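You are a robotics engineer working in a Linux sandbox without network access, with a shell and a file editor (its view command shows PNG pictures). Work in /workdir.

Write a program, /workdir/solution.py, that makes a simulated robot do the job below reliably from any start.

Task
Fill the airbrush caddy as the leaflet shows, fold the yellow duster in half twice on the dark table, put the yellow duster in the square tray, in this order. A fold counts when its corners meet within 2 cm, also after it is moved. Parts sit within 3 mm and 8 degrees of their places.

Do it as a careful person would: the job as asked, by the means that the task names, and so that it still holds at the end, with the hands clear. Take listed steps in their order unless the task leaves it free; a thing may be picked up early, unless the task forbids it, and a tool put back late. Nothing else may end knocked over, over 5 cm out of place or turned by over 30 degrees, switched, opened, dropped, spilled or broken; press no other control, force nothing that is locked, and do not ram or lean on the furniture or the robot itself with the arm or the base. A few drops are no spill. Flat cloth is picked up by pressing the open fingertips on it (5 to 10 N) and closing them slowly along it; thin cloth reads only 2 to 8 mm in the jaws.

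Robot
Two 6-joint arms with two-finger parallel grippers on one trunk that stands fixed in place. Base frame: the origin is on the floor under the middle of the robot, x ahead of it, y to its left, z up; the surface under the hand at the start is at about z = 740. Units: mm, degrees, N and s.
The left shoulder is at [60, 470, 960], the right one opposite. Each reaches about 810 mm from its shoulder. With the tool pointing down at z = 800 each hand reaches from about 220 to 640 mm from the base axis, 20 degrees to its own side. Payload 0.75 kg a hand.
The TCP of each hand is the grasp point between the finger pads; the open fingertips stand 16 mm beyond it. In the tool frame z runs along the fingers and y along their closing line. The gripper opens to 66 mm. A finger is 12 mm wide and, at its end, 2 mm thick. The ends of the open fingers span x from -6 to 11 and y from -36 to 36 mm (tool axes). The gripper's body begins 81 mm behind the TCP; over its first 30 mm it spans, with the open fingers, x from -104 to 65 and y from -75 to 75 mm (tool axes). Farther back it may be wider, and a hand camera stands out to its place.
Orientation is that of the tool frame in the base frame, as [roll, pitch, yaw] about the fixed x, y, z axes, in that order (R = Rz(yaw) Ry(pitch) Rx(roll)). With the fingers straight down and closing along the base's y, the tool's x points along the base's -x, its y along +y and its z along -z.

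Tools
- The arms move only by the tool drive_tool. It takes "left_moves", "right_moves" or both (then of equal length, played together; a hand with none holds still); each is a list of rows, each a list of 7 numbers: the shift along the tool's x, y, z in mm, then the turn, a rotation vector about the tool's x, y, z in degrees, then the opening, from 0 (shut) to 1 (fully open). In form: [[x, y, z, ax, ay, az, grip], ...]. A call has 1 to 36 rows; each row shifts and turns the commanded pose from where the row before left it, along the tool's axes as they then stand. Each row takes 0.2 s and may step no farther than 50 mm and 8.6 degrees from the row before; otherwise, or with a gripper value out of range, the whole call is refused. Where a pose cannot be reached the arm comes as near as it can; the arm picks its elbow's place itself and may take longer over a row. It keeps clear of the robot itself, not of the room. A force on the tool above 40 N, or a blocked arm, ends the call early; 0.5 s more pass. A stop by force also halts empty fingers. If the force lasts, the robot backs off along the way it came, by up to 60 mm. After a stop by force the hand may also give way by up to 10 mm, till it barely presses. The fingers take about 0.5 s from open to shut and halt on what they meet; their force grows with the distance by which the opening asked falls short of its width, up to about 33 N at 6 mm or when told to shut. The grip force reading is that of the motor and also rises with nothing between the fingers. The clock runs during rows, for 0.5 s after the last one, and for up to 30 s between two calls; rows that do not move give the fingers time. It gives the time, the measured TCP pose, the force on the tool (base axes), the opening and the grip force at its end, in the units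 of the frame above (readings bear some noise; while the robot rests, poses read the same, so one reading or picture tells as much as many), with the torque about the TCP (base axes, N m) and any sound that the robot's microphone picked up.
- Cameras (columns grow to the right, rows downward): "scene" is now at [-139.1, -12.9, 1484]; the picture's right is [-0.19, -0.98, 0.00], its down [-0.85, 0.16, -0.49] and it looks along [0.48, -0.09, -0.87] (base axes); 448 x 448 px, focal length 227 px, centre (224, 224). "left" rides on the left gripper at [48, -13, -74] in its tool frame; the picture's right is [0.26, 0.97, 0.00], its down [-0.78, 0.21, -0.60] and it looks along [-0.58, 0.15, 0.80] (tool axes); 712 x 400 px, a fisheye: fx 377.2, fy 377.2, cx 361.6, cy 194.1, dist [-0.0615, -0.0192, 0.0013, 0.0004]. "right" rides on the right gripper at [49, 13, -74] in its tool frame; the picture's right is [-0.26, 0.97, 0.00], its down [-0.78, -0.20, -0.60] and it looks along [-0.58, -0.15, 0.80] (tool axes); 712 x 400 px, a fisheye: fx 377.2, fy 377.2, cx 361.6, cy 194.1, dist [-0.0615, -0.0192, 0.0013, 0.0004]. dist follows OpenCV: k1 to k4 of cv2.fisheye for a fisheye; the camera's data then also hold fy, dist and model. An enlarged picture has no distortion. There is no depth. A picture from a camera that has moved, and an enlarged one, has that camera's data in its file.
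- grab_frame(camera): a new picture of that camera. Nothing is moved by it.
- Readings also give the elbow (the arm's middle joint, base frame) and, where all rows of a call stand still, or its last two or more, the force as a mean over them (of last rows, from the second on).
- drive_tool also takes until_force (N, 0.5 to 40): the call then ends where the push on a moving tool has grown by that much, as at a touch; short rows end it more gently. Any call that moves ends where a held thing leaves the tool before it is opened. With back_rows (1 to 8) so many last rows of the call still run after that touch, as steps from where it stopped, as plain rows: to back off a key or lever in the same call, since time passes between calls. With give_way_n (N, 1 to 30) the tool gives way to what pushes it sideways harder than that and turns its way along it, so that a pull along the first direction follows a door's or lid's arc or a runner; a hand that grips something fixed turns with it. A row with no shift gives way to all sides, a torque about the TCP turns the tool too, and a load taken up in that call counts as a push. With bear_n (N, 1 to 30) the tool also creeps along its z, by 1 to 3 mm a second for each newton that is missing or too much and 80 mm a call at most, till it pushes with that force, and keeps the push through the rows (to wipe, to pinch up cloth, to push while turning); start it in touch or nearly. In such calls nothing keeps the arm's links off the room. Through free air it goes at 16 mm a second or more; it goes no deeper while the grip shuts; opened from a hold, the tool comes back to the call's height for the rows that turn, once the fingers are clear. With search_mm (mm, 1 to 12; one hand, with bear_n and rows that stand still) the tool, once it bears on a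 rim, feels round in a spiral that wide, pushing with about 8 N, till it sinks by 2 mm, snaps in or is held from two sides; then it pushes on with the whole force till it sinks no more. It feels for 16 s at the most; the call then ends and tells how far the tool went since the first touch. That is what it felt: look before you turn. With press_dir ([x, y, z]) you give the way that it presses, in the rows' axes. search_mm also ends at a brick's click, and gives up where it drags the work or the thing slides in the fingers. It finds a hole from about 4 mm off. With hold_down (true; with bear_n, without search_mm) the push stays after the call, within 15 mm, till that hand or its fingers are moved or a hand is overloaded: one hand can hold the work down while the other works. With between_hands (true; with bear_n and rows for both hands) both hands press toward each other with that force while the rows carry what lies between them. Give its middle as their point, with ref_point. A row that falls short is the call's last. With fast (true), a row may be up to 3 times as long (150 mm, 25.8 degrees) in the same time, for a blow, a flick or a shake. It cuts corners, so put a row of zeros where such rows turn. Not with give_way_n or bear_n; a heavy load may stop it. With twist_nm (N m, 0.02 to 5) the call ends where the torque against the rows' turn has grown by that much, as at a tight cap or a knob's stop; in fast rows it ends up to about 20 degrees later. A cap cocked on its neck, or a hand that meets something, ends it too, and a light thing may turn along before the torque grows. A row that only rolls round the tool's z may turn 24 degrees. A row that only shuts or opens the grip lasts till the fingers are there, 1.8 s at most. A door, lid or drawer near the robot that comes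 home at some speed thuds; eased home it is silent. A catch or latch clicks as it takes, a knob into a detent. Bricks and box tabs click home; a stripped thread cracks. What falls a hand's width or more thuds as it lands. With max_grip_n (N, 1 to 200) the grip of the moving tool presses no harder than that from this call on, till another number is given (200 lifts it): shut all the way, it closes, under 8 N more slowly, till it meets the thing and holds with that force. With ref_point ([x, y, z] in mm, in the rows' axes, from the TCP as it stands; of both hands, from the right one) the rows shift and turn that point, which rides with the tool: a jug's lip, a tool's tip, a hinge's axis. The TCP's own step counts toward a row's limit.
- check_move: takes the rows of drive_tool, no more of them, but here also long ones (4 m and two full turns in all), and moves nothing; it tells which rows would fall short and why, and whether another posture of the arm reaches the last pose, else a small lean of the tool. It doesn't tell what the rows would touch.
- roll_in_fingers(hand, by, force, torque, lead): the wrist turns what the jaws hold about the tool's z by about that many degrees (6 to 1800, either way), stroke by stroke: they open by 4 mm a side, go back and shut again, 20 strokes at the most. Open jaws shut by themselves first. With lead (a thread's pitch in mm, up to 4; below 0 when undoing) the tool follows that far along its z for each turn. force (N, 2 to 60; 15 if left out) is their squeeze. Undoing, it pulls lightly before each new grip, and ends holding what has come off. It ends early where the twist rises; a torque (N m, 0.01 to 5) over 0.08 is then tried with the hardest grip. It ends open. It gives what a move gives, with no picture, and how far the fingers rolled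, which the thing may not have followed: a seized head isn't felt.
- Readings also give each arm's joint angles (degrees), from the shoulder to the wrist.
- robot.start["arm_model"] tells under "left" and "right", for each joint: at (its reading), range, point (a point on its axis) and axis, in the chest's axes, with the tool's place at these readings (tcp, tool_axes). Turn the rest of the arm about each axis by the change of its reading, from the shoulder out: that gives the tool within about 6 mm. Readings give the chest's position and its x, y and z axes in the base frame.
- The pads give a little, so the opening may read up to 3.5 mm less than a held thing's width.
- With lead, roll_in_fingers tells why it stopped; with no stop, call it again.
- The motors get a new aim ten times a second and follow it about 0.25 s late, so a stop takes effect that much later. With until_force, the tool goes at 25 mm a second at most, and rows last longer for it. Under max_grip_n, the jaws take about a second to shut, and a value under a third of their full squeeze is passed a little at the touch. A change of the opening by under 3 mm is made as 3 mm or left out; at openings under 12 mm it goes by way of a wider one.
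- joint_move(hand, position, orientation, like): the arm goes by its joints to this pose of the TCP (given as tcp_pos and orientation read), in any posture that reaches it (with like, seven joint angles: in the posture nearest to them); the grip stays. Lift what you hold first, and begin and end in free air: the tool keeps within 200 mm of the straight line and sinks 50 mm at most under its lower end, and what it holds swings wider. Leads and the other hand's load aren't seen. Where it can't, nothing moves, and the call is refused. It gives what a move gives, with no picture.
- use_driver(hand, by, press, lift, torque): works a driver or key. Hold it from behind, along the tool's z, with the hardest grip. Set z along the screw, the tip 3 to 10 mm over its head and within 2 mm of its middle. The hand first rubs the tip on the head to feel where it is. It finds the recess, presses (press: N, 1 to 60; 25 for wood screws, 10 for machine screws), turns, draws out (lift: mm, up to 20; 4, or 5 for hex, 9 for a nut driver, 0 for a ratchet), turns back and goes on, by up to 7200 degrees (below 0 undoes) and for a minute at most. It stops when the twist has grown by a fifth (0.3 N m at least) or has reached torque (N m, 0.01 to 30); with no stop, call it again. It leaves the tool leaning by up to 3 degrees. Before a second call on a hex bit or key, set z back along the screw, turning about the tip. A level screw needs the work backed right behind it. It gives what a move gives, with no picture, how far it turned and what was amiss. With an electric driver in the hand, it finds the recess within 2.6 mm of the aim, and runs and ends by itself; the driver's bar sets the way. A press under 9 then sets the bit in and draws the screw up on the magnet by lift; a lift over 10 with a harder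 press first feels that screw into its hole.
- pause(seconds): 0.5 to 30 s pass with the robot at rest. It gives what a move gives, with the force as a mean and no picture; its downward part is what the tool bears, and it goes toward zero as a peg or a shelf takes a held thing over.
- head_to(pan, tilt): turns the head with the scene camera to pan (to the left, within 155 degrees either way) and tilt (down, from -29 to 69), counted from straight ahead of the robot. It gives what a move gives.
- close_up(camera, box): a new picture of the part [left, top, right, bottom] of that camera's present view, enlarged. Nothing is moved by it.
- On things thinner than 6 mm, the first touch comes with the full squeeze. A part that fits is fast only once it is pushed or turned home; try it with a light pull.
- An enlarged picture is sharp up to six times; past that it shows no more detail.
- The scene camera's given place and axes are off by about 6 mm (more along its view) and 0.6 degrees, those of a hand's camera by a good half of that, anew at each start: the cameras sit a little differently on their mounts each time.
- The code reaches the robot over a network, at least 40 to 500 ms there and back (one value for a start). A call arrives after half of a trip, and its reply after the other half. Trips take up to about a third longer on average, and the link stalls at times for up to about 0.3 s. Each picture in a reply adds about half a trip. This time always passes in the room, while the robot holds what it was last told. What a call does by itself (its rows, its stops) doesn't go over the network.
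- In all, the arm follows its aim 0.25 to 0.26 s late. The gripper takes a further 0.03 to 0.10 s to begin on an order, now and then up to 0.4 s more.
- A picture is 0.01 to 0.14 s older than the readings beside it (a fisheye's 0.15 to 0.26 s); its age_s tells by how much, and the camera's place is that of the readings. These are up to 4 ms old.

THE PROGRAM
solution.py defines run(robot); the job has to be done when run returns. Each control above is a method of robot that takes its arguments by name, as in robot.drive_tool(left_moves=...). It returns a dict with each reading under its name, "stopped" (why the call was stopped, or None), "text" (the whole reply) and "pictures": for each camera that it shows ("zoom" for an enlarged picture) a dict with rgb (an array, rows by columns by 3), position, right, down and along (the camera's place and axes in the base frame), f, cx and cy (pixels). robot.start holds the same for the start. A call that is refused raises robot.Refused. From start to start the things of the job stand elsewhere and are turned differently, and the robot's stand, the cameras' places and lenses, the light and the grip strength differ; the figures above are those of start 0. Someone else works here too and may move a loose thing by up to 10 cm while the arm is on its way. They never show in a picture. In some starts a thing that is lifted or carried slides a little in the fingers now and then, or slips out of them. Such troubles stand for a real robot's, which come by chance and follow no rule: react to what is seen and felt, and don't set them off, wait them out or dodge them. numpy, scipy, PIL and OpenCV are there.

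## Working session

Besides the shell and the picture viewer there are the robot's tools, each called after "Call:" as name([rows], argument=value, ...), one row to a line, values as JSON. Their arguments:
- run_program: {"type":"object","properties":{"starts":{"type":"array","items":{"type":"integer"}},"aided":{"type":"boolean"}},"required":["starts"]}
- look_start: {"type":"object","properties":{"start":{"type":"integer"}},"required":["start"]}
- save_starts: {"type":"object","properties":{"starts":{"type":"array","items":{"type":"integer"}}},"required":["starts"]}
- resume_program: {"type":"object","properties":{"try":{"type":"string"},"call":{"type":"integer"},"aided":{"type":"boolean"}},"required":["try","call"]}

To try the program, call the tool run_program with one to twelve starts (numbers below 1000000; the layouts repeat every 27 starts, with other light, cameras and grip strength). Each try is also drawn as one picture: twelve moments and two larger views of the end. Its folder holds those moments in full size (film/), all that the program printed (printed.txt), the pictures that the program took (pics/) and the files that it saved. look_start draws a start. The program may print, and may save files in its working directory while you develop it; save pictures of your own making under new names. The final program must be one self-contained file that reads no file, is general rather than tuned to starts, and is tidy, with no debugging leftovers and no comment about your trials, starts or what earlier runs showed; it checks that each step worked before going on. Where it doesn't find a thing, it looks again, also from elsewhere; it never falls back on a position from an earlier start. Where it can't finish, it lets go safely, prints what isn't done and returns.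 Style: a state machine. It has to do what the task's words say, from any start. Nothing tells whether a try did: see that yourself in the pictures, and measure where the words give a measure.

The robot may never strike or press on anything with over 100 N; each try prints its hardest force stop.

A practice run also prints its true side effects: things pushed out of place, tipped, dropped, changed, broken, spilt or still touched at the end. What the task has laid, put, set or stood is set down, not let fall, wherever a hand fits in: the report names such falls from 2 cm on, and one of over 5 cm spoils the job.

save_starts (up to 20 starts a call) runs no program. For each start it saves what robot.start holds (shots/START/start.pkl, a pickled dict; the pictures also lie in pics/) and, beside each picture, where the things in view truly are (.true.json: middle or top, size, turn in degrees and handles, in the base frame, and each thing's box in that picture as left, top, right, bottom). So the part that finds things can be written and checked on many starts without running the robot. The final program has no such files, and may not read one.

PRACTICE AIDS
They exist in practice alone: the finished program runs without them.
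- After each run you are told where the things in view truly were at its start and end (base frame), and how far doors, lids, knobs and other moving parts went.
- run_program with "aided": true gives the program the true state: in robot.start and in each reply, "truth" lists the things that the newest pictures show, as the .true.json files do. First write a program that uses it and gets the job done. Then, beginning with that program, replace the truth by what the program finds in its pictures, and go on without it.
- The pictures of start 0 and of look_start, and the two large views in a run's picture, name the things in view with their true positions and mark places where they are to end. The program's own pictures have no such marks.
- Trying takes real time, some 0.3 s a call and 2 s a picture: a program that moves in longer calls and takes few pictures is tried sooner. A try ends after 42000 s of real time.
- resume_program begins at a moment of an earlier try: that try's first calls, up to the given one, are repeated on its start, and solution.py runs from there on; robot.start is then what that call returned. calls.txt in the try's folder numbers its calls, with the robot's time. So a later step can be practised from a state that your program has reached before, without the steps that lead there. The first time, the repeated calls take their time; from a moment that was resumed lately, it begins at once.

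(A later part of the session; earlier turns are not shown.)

View /workdir/dev/a.png

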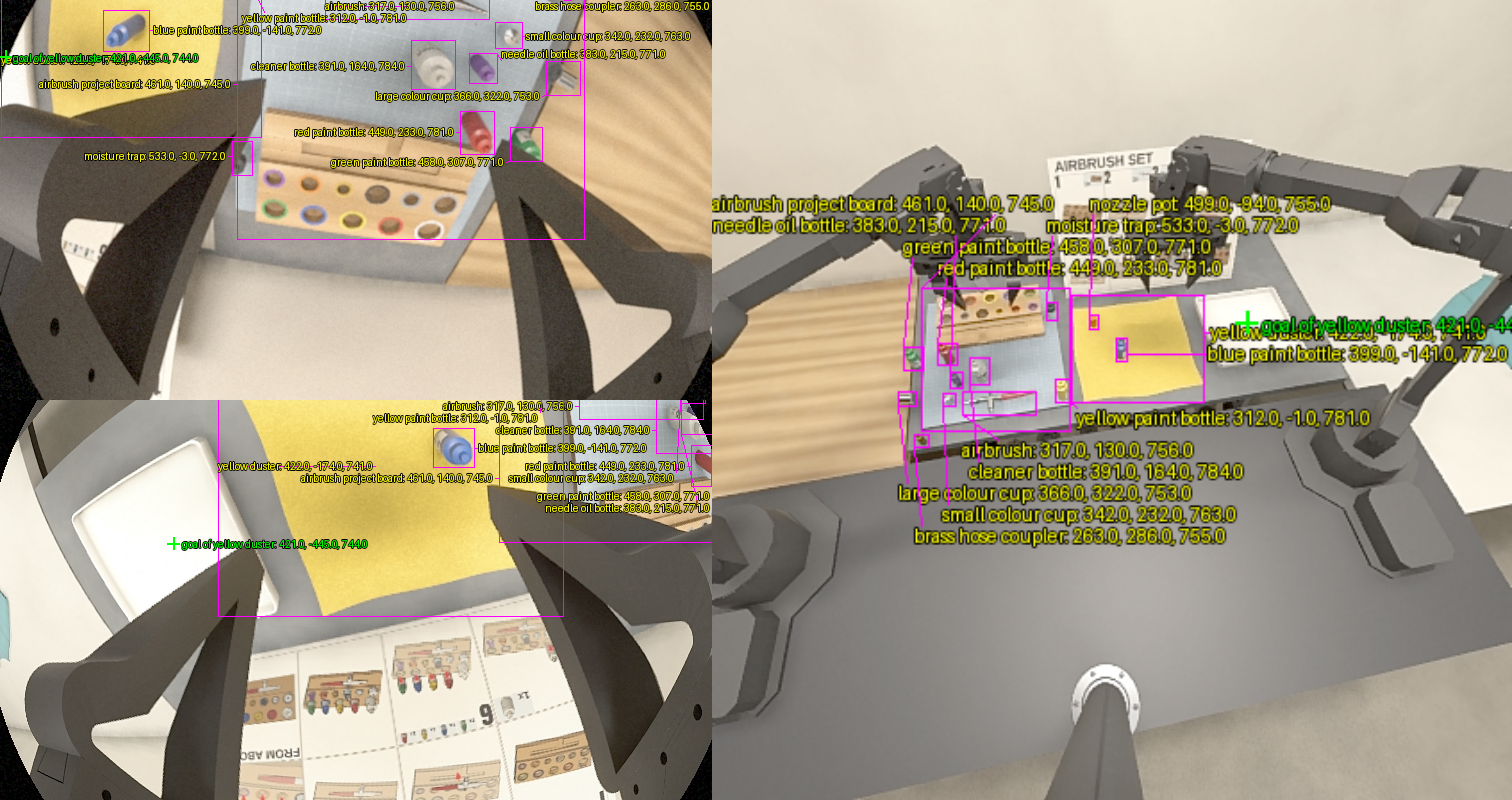

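```bash
cd /workdir; wc -l src/*.py; cat src/70_cloth.py
```

```text
   117 src/10_geometry.py
   300 src/20_shapes.py
   340 src/30_vision.py
   370 src/35_scene.py
   386 src/40_arm.py
   322 src/50_plan.py
   294 src/60_parts.py
   354 src/70_cloth.py
   245 src/80_job.py
  2728 total


# ------------------------------------------------------ handling the duster

TIP = np.array([3.5, 0, Fingers.TIP])       # the middle of the fingertips
P = dict(force=3, gap=(0, 5, 5, 0, 5), shift=0.5, rise=((0, 0), (1.2, 0), (3, 6), (0, 0), (6, 0)), most=14, opening=(0, 35, 37, 0, 44), inset=(0, 13, 18, 0, 0), lead=(0, 14, 27, 0, 0), beyond=(0, -4, 3, 0, 0), stretch=4, drop=9, push=0, room=36, tow=42, cameras=1, stow=1)  # dev
def judged(under): return under  # dev
def probe(*a): pass  # dev
record, seen, _job, _stage = probe, probe, [0], ['']  # dev


def tips_at(rotation, point):
    """Tool poses that have the fingertips at a point, for a rotation or a stack of them."""
    T = np.tile(np.eye(4), rotation.shape[:-2] + (1, 1))
    T[..., :3, :3], T[..., :3, 3] = rotation, point - rotation @ TIP
    return T


def tips(arm):
    return carry(arm.T, TIP)


def at_height(points, height):
    """Points moved to a height over the table."""
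    return points * (1, 1, 0) + Z * (TABLE_Z + height)


class Pinch:
    """One or two hands that hold an edge of the duster. Their fingers close along `ahead`, the way that the
    edge faces; `sides` tells for each hand whether its camera is to the left (1) or to the right (-1) of that.
    Points are rows, one for each hand."""
    LEANS = np.arange(-48, 49, 4.0)

    def __init__(self, world, sides, ahead, leans, layers, cameras=1):
        self.world, self.arms, self.sides, self.ahead = world, list(sides), np.array(list(sides.values())), ahead
        self.attitudes, self.leans, self.layers, self.cameras = None, np.array(leans, float), layers, cameras
        self.opening, self.rise, self.inset, self.gap = P['opening'][layers], P['rise'][layers], P['inset'][layers], P['gap'][layers]
        self.tilt = np.arctan2(self.rise[0], self.opening) / RAD
        self.tab = self.opening - self.gap - 4      # how much of the cloth is in the fingers
        self.onward = Z * 35        # how much farther the hands have to be able to go from a stance

    @property
    def across(self):
        return np.cross(Z, self.ahead)

    @property
    def outward(self):
        return np.outer(self.sides, self.across)

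    @property
    def poses(self):
        return np.array([arm.T for arm in self.arms])

    @property
    def points(self):
        return np.array([tips(arm) for arm in self.arms])

    def reverse(self):
        """Call the opposite direction ahead."""
        self.ahead, self.attitudes, self.sides, self.leans = -self.ahead, -self.attitudes, -self.sides, -self.leans

    def stance(self, points, tilt=0, play=20):
        """Tool poses with the fingertips at the points: in reach, clear of each other and near to the last ones.
        They may lean sideways, and differ by about `play` from the wished tilt, which puts the wrist ahead."""
        attitudes = np.array(list(itertools.product(self.LEANS, self.LEANS if play else [tilt])))
        rotations = turn(Z * bearing(self.ahead)) @ hinge(Y, attitudes[:, 1]) @ hinge(X, attitudes[:, 0])
        ranked = []
        for index, (arm, point) in enumerate(zip(self.arms, points)):
            poses = tips_at(rotations @ pointing(-90 * self.sides[index] * self.cameras), point)
            cost = (((attitudes - (self.leans[index], tilt)) / (12, play or 1)) ** 2).sum(1)
            cost += posture_cost(arm, poses) + posture_cost(arm, shifted(poses, self.onward))
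            if self.attitudes is not None:
                cost += (((attitudes - self.attitudes[index]) / 20) ** 2).sum(1)
            order, cloud = np.argsort(cost)[:min(150, np.isfinite(cost).sum())], hand_cloud(arm, max(arm.opening, 10))
            if len(order):
                gap = self.world.clearance(shifted(poses[order], Z * 6), cloud, off_walls=8)
                cost[order] += np.maximum(8 - gap, 0) ** 2 / 8
                order = order[gap > 2.5]
            ranked.append([(cost[k], attitudes[k], poses[k], carry(poses[k], cloud)) for k in order])
        for choice in sorted(itertools.product(*ranked), key=lambda choice: sum(option[0] for option in choice))[:3000]:
            _, attitudes, poses, clouds = zip(*choice)
            if len(clouds) == 1 or cKDTree(clouds[0]).query(clouds[1], distance_upper_bound=22)[0].min() > 22:
                self.attitudes = np.array(attitudes)
                return np.array(poses)
        raise Trouble('the hands do not reach the duster')

    def through(self, stances, pace=0.4, opening=None, free=True):
        """Take the hands through stances, without a halt between them."""
        tip = pose(position=TIP)
        ways = np.array([self.poses, *stances]).swapaxes(0, 1) @ tip
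        twists = np.array([list(map(twist_between, way, way[1:])) for way in ways])
        marks = np.r_[0, np.cumsum(np.maximum(norm(twists[..., :3]) / 45, norm(twists[..., 3:]) / 8).max(0) + 0.01)]
        shares = np.interp(eased(int(2 + 1.5 * marks[-1] / pace)) * marks[-1], marks, np.arange(len(marks)))
        legs = np.minimum(shares.astype(int), len(stances) - 1)
        drive({arm: arm.route(np.array([twisted(way[leg], twist[leg] * (share - leg)) for leg, share in zip(legs, shares)]) @ inverse(tip))
               for arm, way, twist in zip(self.arms, ways, twists)}, opening, free)
        note('through', self.attitudes.ravel(), *[np.r_[tips(arm) - way[-1, :3, 3], arm.opening] for arm, way in zip(self.arms, ways)])  # dev

    def way_to(self, start, end, turned=0, play=20):
        """Stances from one set of points to another, whose line and the fingers turn by an angle on the way."""
        count = int(max(norm(end - start).max() / 45, abs(turned) / 12)) + 1
        stances, spokes = [], start - start.mean(0)
        rest = end - start.mean(0) - spokes @ turn(Z * turned).T
        for share in np.arange(1, count + 1) / count:
            self.ahead = turn(Z * turned / count) @ self.ahead
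            stances.append(self.stance(start.mean(0) + spokes @ turn(Z * turned * share).T + rest * share, play=play))
        return stances

    def go(self, *waypoints, turned=0, play=20, pace=0.4):
        """Take the fingertips through sets of points; on the last leg they turn by an angle."""
        stops = [self.points, *waypoints]
        self.through([stance for start, end in zip(stops, waypoints)
                      for stance in self.way_to(start, end, turned * (end is waypoints[-1]), play)], pace)
        self.check_hold()

    def settle(self, points, within=2):
        settle(dict(zip(self.arms, points)), TIP, within, 2, 1)

    def check_hold(self):
        if min(arm.opening for arm in self.arms) < 0.4:
            raise Trouble('the duster is not in the fingers')

    def standing(self, T, point, opening, finger=1):
        """A tool pose, shifted so that the fingertip ahead (1) or behind (-1) stands with its inner edge at a point."""
        side = finger * np.sign(T[:3, 1] @ self.ahead)
        T = tips_at(T[:3, :3], point - T[:3, 1] * side * opening / 2)
        sole = carry(T, [(x, side * (opening / 2 + y), Fingers.TIP) for x in (-2, 9) for y in (0, 2)])
        return shifted(T, Z * (point[2] - sole[:, 2].min()))

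    def footing(self, edges):
        """Tool poses with the open fingers astride points of the edge, the one ahead just outside of it."""
        middles = at_height(edges + self.ahead * (self.gap - self.opening / 2), 2 + self.opening / 2 * np.sin(self.tilt * RAD))
        return np.array([self.standing(T, at_height(edge + self.ahead * self.gap, 0), self.opening)
                         for T, edge in zip(self.stance(middles, self.tilt, 0), edges)])

    def edge_seen(self, arm, edge, outward):
        """Where exactly to take the edge, as the hand camera sees it."""
        edge = at_height(edge, self.layers)
        view = arm.look(frame_at(edge, 40))
        before = edge  # dev
        if self.inset:
            edge = cloth_corner(view, edge + outward * self.inset, self.ahead + outward) - outward * self.inset
        offsets = cloth_rim(view, edge) - edge
        beyond = (offsets @ self.ahead)[abs(offsets @ outward) < 9].max(initial=-99)
        mark(view, 'edge', [before, edge, edge + self.ahead * beyond]); note('edge', arm.name, edge + self.ahead * beyond - before)  # dev
        if abs(beyond) > 30:
            raise Trouble("the duster's edge is not where it was seen")
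        return edge + self.ahead * beyond

    def take(self, points):
        """Pinch the edge at points, or just inside of them where they are corners, and lift it a little."""
        edges = points - self.outward * self.inset
        footing = self.footing(edges)
        for arm, T in zip(self.arms, shifted(footing, self.outward * 14 - footing[:, :3, 2] * 40)):
            travel(self.world, arm, T, arm.WIDEST)
        edges = np.array([self.edge_seen(*each) for each in zip(self.arms, edges, self.outward)])
        over = shifted(self.footing(edges), Z * (8 + self.layers))
        self.through([shifted(over, Z)], 0.3, self.opening)
        for arm, T in zip(self.arms, over):
            arm.settle(T, TIP, tries=0)
        self.settle((over @ np.r_[TIP, 1])[:, :3], 1.2)
        self.leans, self.span = self.attitudes[:, 0], norm(edges[0] - edges[-1])
        probe('before', self.arms[:1], dict(edges=edges))  # dev
        self.scoop(at_height(edges + self.ahead * self.gap, 2 * (self.gap < 0)))
        self.through([shifted(self.poses, Z * 20)], 0.15, 0, False)
        probe('held', self.arms)  # dev
        self.onward = Z * 5
        self.check_hold()

    def left_behind(self, arm, outward):
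        """The share of yellow on the table under a raised corner."""
        patch = at_height(tips(arm) + [self.ahead * ahead + outward * out for ahead in range(0, 15, 2) for out in range(-6, 11, 2)], 2)
        view = arm.look(frame_at(patch.mean(0), 45))
        mark(view, 'under', patch[[0, 8, -9, -1]])  # dev
        return Colours(sample(view.sharp, view.project(patch)) / View.EDGE_WEIGHTS - view.balance).yellowness.mean()

    def pressing(self, arm, poses):
        return arm.route(np.array(poses)) + arm.spring(-Z * P['force'], poses[-1])

    def scoop(self, starts):
        """Press the fingertips down and close them slowly; the one ahead goes the whole way and raises the edge."""
        widths = np.r_[np.linspace(self.opening, 0, int(self.opening / 3.3) + 1), 0, 0]
        tilts = np.clip(np.arctan2(np.interp(widths, (12, self.opening), self.rise[::-1]), np.maximum(widths, 1)) / RAD, self.tilt, max(P['most'], self.tilt)) - self.tilt
        poses = {}
        for arm, start in zip(self.arms, starts):
            # The hand tilts as it shuts, so that both fingertips stay down, as far as the wrist does not come straight.
            for most in np.linspace(tilts[-1], 0, 6):
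                poses[arm] = [self.standing(pose(turn(self.across * min(tilt, most))) @ arm.T, start - self.ahead * (self.opening - max(width, 3)), width)
                              for width, tilt in zip(widths, tilts)]
                if arm.calibration.joints(np.array(poses[arm]))[:, 4].min() > 12:
                    break
            note('tilts', self.tilt, most, arm.calibration.joints(np.array(poses[arm]))[[0, -1]].round().ravel())  # dev
        row = 0
        for _ in range(3):
            drive({arm: np.vstack([arm.route(straight(arm.T, poses[arm][row], count=3)), self.pressing(arm, poses[arm][row:row + 1])])
                   for arm in self.arms}, free=False, max_grip_n=200)
            note('press', *[np.r_[tips(arm) - carry(poses[arm][row], TIP), arm.read('wrist_force')] for arm in self.arms])  # dev
            if not drive({arm: self.pressing(arm, poses[arm][row + 1:]) for arm in self.arms}, widths[row + 1:], False, True):
                break
            row = min(np.argmax(widths < min(arm.opening for arm in self.arms) + 1), len(widths) - 2)
        note('closed', *[np.r_[tips(arm) - carry(poses[arm][-1], TIP), arm.read('wrist_force'), arm.opening, arm.read('grasp_force')] for arm in self.arms])  # dev

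    def over(self, corners, short, height):
        """Where the fingertips are when the held corners are a little short of others, with the edge just taut."""
        points = at_height(corners - self.outward * self.inset - self.ahead * (self.tab + short) + X * P['shift'] * (self.layers == 1), height)
        return points.mean(0) + unit(points - points.mean(0)) * (self.span + P['stretch']) / 2

    def corners_seen(self, corners, within):
        """The corners that lie ahead, as far as the hand cameras see them near to where they were thought to be."""
        corners = at_height(corners, self.layers)
        for index, (arm, outward) in enumerate(zip(self.arms, self.outward)):
            view = arm.look(frame_at(corners[index], 45))
            before = corners[index].copy()  # dev
            with suppress(Trouble):
                corner = cloth_corner(view, corners[index], self.ahead + outward)
                if norm(corner - corners[index]) < within:
                    corners[index] = corner
            mark(view, 'corner', [before, corners[index]]); note('corner', arm.name, corners[index], corners[index] - before)  # dev
        return corners

    def lay_on(self, corners, radius):
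        """Bring the held corners down on the ones that lie ahead, let go and smooth them.
        The layers do not slide on each other: where the corners end is decided as the fold closes."""
        thickness, lead = 4 * self.layers, P['lead'][self.layers]
        corners = self.corners_seen(corners, 60)
        self.go(self.over(corners, radius - self.tab, radius - self.tab + 2), self.over(corners, 90 - lead, thickness + 85), play=12, pace=0.3)
        corners = self.corners_seen(corners, 40)
        if self.layers == 1:
            self.ahead = unit(np.cross(self.sides @ corners, Z))
        self.onward = self.ahead * 24 + Z * 10
        for height in (66, 40):
            goals = self.over(corners, height - lead, thickness + height)
            self.go(goals, play=8, pace=0.12)
            if height > 50:
                self.settle(goals)
            probe(f'at {height}', self.arms[:1], dict(corners=corners, goals=goals))  # dev
        corners = self.corners_seen(corners, 8)
        higher = P['drop'] - 9 + 0.4 * np.maximum(-self.attitudes[:, 1:], 0)
        goals = self.over(corners, -P['beyond'][self.layers], thickness + 9) + higher * (Z - 0.25 * self.ahead)
        self.go(goals + Z * 3 - self.ahead * 2, play=8, pace=0.15)
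        self.settle(goals)
        probe('laid', self.arms, dict(corners=corners, goals=goals))  # dev
        self.let_go()
        self.flatten(corners)
        self.leave()

    def flatten(self, corners):
        """Push over the kink that the fingers have left in the edge, and press it down."""
        for inset in self.inset + np.array([2, 12, 22]):
            spots = at_height(corners - self.outward * inset, 4 * self.layers + 2)
            with suppress(Trouble):
                *way, ends = [self.stance(spots - self.ahead * back + Z * up, play=10) for back, up in ((26, 26), (26, 15), (18, 6), (5, 0))]
                break
        else:
            return
        self.through(way[:1], 0.3, 0)
        self.through(way[1:2], 0.2)
        self.settle((way[1] @ np.r_[TIP, 1])[:, :3], 3)
        drive({arm: np.vstack([arm.route(np.concatenate([straight(arm.T, near, count=3), straight(near, end, count=3)])),
                               self.pressing(arm, [shifted(end, -Z * 2)] * 3)])
               for arm, near, end in zip(self.arms, way[2], ends)}, free=False)
        note('pressed', *[np.r_[tips(arm) - carry(end, TIP), arm.read('wrist_force')] for arm, end in zip(self.arms, ends)])  # dev
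        probe('stroked', self.arms)  # dev
        self.through([shifted(self.poses, Z * 25)], 0.2, free=False)
        probe('smoothed', self.arms)  # dev

    def let_go(self):
        """Open the finger ahead, so that the edge falls that way."""
        widths = np.linspace(8, 44, 5)
        ways = [np.array([shifted(T, (Z * abs(T[2, 1]) + self.ahead) * (width - 4) / 2 + self.ahead * P['push'] * max(width - 17, 0) / 27)
                          for width in widths]) for T in self.poses]
        drive({arm: arm.route(way) for arm, way in zip(self.arms, ways)}, widths, False)
        self.onward = Z * 5
        self.through([shifted(self.poses, Z * 18)], 0.2)
        probe('opened', self.arms)  # dev

    def slide(self, start, shift):
        """Press the shut fingers on the cloth and draw it over the table."""
        (arm,), (T,) = self.arms, self.stance(at_height(start, 2 * self.layers)[None])
        travel(self.world, arm, shifted(T, Z * 30), 0)
        arm.move(shifted(T, Z * 6), pace=0.3)
        arm.follow(np.vstack([arm.route(straight(arm.T, T, count=2)), self.pressing(arm, [T, *straight(T, shifted(T, shift), 0.15)])]), free=False)
        self.through([shifted(self.poses, Z * 30)], 0.2, free=False)

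    def leave(self):
        up = self.points + Z * 30
        aside = up + Z * 30 + [Y * 70 * arm.side for arm in self.arms]
        self.through(self.way_to(self.points, up, play=8) + self.way_to(up, aside, play=8))


def fold_once(world, left, right):
    """Take the duster up by its near edge, turn it, lay half of it down and the other half on that."""
    near_right, far_right, far_left, near_left = world.duster.corners
    span = (near_right + near_left - far_right - far_left) / 2
    length, width = norm(span), norm(near_left - near_right)
    x = max(world.table_edge + 12 + width / 2, 422)
    lowest, highest = world.tray.middle[1] + 105 + (P['room'] if x < 480 else 12) + length / 4, world.board_edge - 18 - length / 4
    middle = np.array([x, np.clip(-110, lowest, highest), 0])
    pinch = Pinch(world, {left: -1, right: 1}, unit(span), (20, 4), 1)
    pinch.take(np.array([near_left, near_right]))

    hang = length - pinch.tab
    spokes, edge = np.outer((-1, 1), X) * pinch.span / 2, middle + Y * length / 4
    start, turned = pinch.points, wrap(-90 - bearing(pinch.ahead))
    high = at_height(edge + Y * np.clip(world.board_edge - edge[1], 15, 45), hang + 17)
    pinch.go(at_height(start, 110), high - X * 40 + spokes @ turn(-Z * turned).T, high + spokes, turned=turned)
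    probe('turned')  # dev
    pinch.go(at_height(edge - Y * 35 + spokes, hang - 15), at_height(edge - Y * (length / 2 + 8) + spokes, length / 2 - 18), pace=0.3)
    pinch.reverse()
    probe('half down', (), dict(edge=edge))  # dev
    pinch.lay_on(at_height(edge + pinch.outward * width / 2, 1), length / 2)


def fold_again(world, left, right):
    """Turn the near end of the halved duster over onto its far end."""
    near_right, far_right, far_left, near_left = world.duster.corners
    span = (near_right + near_left - far_right - far_left) / 2
    pinch = Pinch(world, {left: -1, right: 1}, unit(span), (24, -12) if P['cameras'] < 0 else (28, -20), 2, P['cameras'])
    pinch.take(np.array([near_left, near_right]))
    pinch.go(at_height(pinch.points, 55), play=8, pace=0.25)
    under = pinch.left_behind(left, pinch.outward[0])
    note('under', under); probe('taken'); probe('taken', pinch.arms); under = judged(under)  # dev
    if under > 0.5:
        pinch.go(at_height(pinch.points + pinch.ahead * 6, 14), play=8, pace=0.25)
        pinch.let_go()
        pinch.leave()
        raise Trouble('only one layer is in the fingers')
    pinch.reverse()
    back = np.clip(pinch.points[:, 0].mean() - max(world.table_edge - 5, 300), 0, 60)
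    pinch.go(at_height(pinch.points - pinch.ahead * back, norm(span) / 2 - 18), pace=0.3)
    probe('risen')  # dev
    pinch.lay_on(np.array([far_left, far_right]) - pinch.ahead * (55 + back), norm(span) / 2)


def stow(world, left, right):
    """Take the folded duster by a fold and draw it into the tray."""
    tray, (near_right, far_right, far_left, near_left) = world.tray, world.duster.corners
    span = (near_right + far_right - far_left - near_left) / 2
    pinch = Pinch(world, {right: -1}, unit(span), (0,), 4)
    edge = world.duster.edge_near((near_right + far_right) / 2, pinch.ahead)
    room = tray.distance(at_height(edge, 15)[None])[0]
    note('room', room)  # dev
    if room < 28:
        return pinch.slide(world.duster.middle - pinch.ahead * 35, pinch.ahead * (room - 40))
    pinch.take(edge[None])
    turned = (bearing(tray.T[:3, 0]) - bearing(span) + 45) % 90 - 45
    ahead = turn(Z * turned) @ pinch.ahead
    goal = at_height(tray.middle + ahead * (norm(span) / 2 - pinch.tab + 4), Tray.FLOOR + 16)[None]
    pinch.go(at_height(pinch.points, P['tow']), at_height(goal - ahead * 40, P['tow']), turned=turned, pace=0.3)
    probe('over tray')  # dev
    pinch.go(goal, play=12, pace=0.25)
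    probe('laid', pinch.arms)  # dev
    pinch.let_go()
    pinch.leave()
```

```bash
cd /workdir; cat dev/drv/v.py; cat dev/drv/c11.py; cat dev/drv/util.py; cat dev/build.py
```

```text
LIMIT = 0
def variant(n):
    g = n // 27
    return dict(rise=((0, 0), (1.2, 0), [(3, 4.5), (3, 6.5), (4, 6), (2, 5)][g % 4], (0, 0), (6, 0)), push=[0, 10][g // 4 % 2], drop=[9, 14][g // 8 % 2], stow=0)
def limit(n): return 58 if n >= 3000 else 0

def mark(view, tag, points):
    im = view.rgb.copy()
    for k, (u, v) in enumerate(view.project(np.array(points))): cv2.circle(im, (int(np.clip(u, -99, 9999)), int(np.clip(v, -99, 9999))), 5, [(0, 255, 255), (255, 0, 255), (255, 0, 0), (255, 0, 0)][k], 2)
    dump(im, f'{_stage[0]} {tag}')
def probe(tag, arms=(), extra=None):
    job = _job[0]; tag = f'{_stage[0]} {tag}'
    if not arms: dump(job.head.glance(frame_at(at_height(np.mean([tips(a) for a in job.arms if not a.parked] or [job.world.duster.middle], 0), 60), 170)).rgb, tag)
    for arm in arms: dump(arm.look(frame_at(at_height(tips(arm), 5), 50)).rgb, tag)
    record(job, tag, extra)
def record(job, tag, extra=None):
    tell(_last[0], tag); d = truth_things(_last[0]).get('yellow duster')
    with open('et.pkl', 'ab') as f: pickle.dump(dict(tag=tag, c=d and np.array(d['own_corners']) + getattr(job, 'offset', 0), top=d and d.get('top_z'), tips=np.array([tips(a) for a in job.arms]), T=[a.T for a in job.arms], jaws=[a.opening for a in job.arms], P=dict(P), extra=extra), f)
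def seen(job, view):
    d = job.world.duster; tag = {0: 'flat', 1: 'half', 2: 'quarter', None: 'rumpled'}[d.folds]
    if norm(d.middle - job.world.tray.middle) < 80: tag = 'stowed'
    t = truth_things(_last[0]).get('yellow duster')
    if d.folds == 0 and t: job.offset = (d.corners.mean(0) - np.mean(t['own_corners'], 0)) * (1, 1, 0)
    pickle.dump(dict(rgb=view.rgb, f=view.f, centre=view.centre, T=view.T, balance=view.balance), open(f"{tag}_{_state['calls']}.pkl", 'wb'))
    note('cloth', tag, d.corners[:, :2].ravel(), d.size, d.area, d.whole, 'tray', job.world.tray.middle); record(job, tag); wall(tag)
    dump(job.head.glance(frame_at(d.middle, 150)).rgb, tag); _stage[0] = str((d.folds or 0) + 1)
def two(key, value, k=2):
    v = list(P[key]); v[k] = value; P[key] = tuple(v)
def on_duster(job):
    d = job.world and job.world.duster
    if not d: return []
    hull = cv2.convexHull(np.float32(d.outline[:, :2]))
    return [n for n, p in job.world.parts.items() if cv2.pointPolygonTest(hull, tuple(map(float, p.middle[:2])), True) > -38]
_t0 = time.time(); _n = [0, 0]
Job.review0 = Job.review
Job.review = lambda self: self.review0() if _n[1] else self.see_duster
def _waiting(self):
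    late = time.time() - _t0 > _n[1] * 60
    return [n for n in self.PARTS if n not in self.placed and self.failures[n] < 4 and (not late or n in on_duster(self) or any(a.held and a.held.name == n for a in self.arms))]
Job.waiting = property(_waiting)
def run(robot):
    wall('start'); n = int(os.getcwd().split('start')[-1]) if 'start' in os.getcwd() else 0
    for k, v in variant(n).items(): two(k, v) if isinstance(P[k], tuple) and not isinstance(v, tuple) else P.update({k: v})
    _n[:] = n, limit(n)
    if n >= 3000: Job.see_duster = lambda self: self.finish
    if not P['stow']: Job.stow = lambda self: self.finish
    note('P', str(variant(n))); job = _job[0] = Job(robot)
    quiet(lambda: job.run(job.survey)); wall('end')

def judged(under):
    job = _job[0]; t = truth_things(_last[0]).get('yellow duster')
    if not t: return under
    c = np.array(t['own_corners']); low = np.sort(c[:, 2])[-2] - tips(job.arms[0])[2]; note('JUDGED', under, low)
    return float(low < -16)

def dump(rgb, tag):
    _state['n'] += 1; os.makedirs('ov', exist_ok=True); name = f"{_state['calls']:03d}_{_state['n']:03d}"
    im = rgb[:, :, ::-1].copy(); cv2.putText(im, name + ' ' + tag, (5, 22), 0, .6, (0, 255, 0), 2); cv2.imwrite(f'ov/{name}_c_{tag.replace(" ", "_")}.jpg', im)
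def tell(r, tag):
    d = truth_things(r).get('yellow duster')
    if d:
        c = np.array(d['own_corners'])
        note('TRUTH', tag, str(c.astype(int).tolist()), d.get('lies_open'), d.get('top_z'), 'pairs', norm(c[0] - c[3]), norm(c[1] - c[2]), 'all', norm(c[:, None] - c).max())
def handsnap(arm, tag, points=None):
    v = arm.look(frame_at(carry(arm.T, (0, 0, 16)), 55) if points is None else points); dump(v.rgb, tag); return v
def cloth_look(job, tag):
    view = job.look_over(job.world.duster.middle - 100 * Y); tell(_last[0], tag)
    pickle.dump(dict(rgb=view.rgb, f=view.f, centre=view.centre, T=view.T, balance=view.balance), open(f'{tag}.pkl', 'wb'))
    job.world.duster = d = Cloth(view); note('cloth', d.corners[:, :2].ravel(), d.area, d.whole)
    dump(job.head.glance(frame_at(d.middle, 140)).rgb, tag); return view
_last = [None]; _job = [None]; _call2 = Link.call
def _keep(self, c, **k):
    _last[0] = r = _call2(self, c, **k); return r
Link.call = _keep
def snap(job, tag, half=160):
    dump(job.head.glance(frame_at((job.world.tray.middle if 'tray' in _state else job.world.duster.middle) + 40 * Z - 20 * X, half)).rgb, tag); tell(_last[0], tag)
def wall(tag): note('WALL', tag, time.strftime('%H:%M:%S'))
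def clear_duster(robot):
    wall('start'); job = Job(robot); job.survey(); d = job.world.duster
    hull = cv2.convexHull(np.float32(d.outline[:, :2]))
    on = [n for n, p in job.world.parts.items() if cv2.pointPolygonTest(hull, tuple(map(float, p.middle[:2])), True) > -38]
    note('ON', str(on))
    Job.waiting = property(lambda self: [n for n in self.PARTS if n in on and n not in self.placed and self.failures[n] < 4])
    job.run(job.fill); cloth_look(job, 'cleared')
    job.alone(job.arms[0]); calibrate_over_duster(job.world, job.arms[0], 2); job.alone(job.arms[1])
    return job

def quiet(f):
    import traceback
    try: f()
    except Exception as e: note('CRASH', traceback.format_exc()[-700:])
import glob,sys,re
src=''.join(open(f).read() for f in sorted(glob.glob('/workdir/src/*.py')))
if len(sys.argv)>1:
    src+=open('/workdir/dev/hooks.py').read()+''.join(open(f'/workdir/dev/drv/{a}.py').read() for a in sys.argv[1:])
else:
    src=''.join(l for l in src.splitlines(True) if not l.rstrip().endswith('# dev'))
compile(src,'solution.py','exec'); open('/workdir/solution.py','w').write(src); print(len(src.splitlines()),'lines')
```

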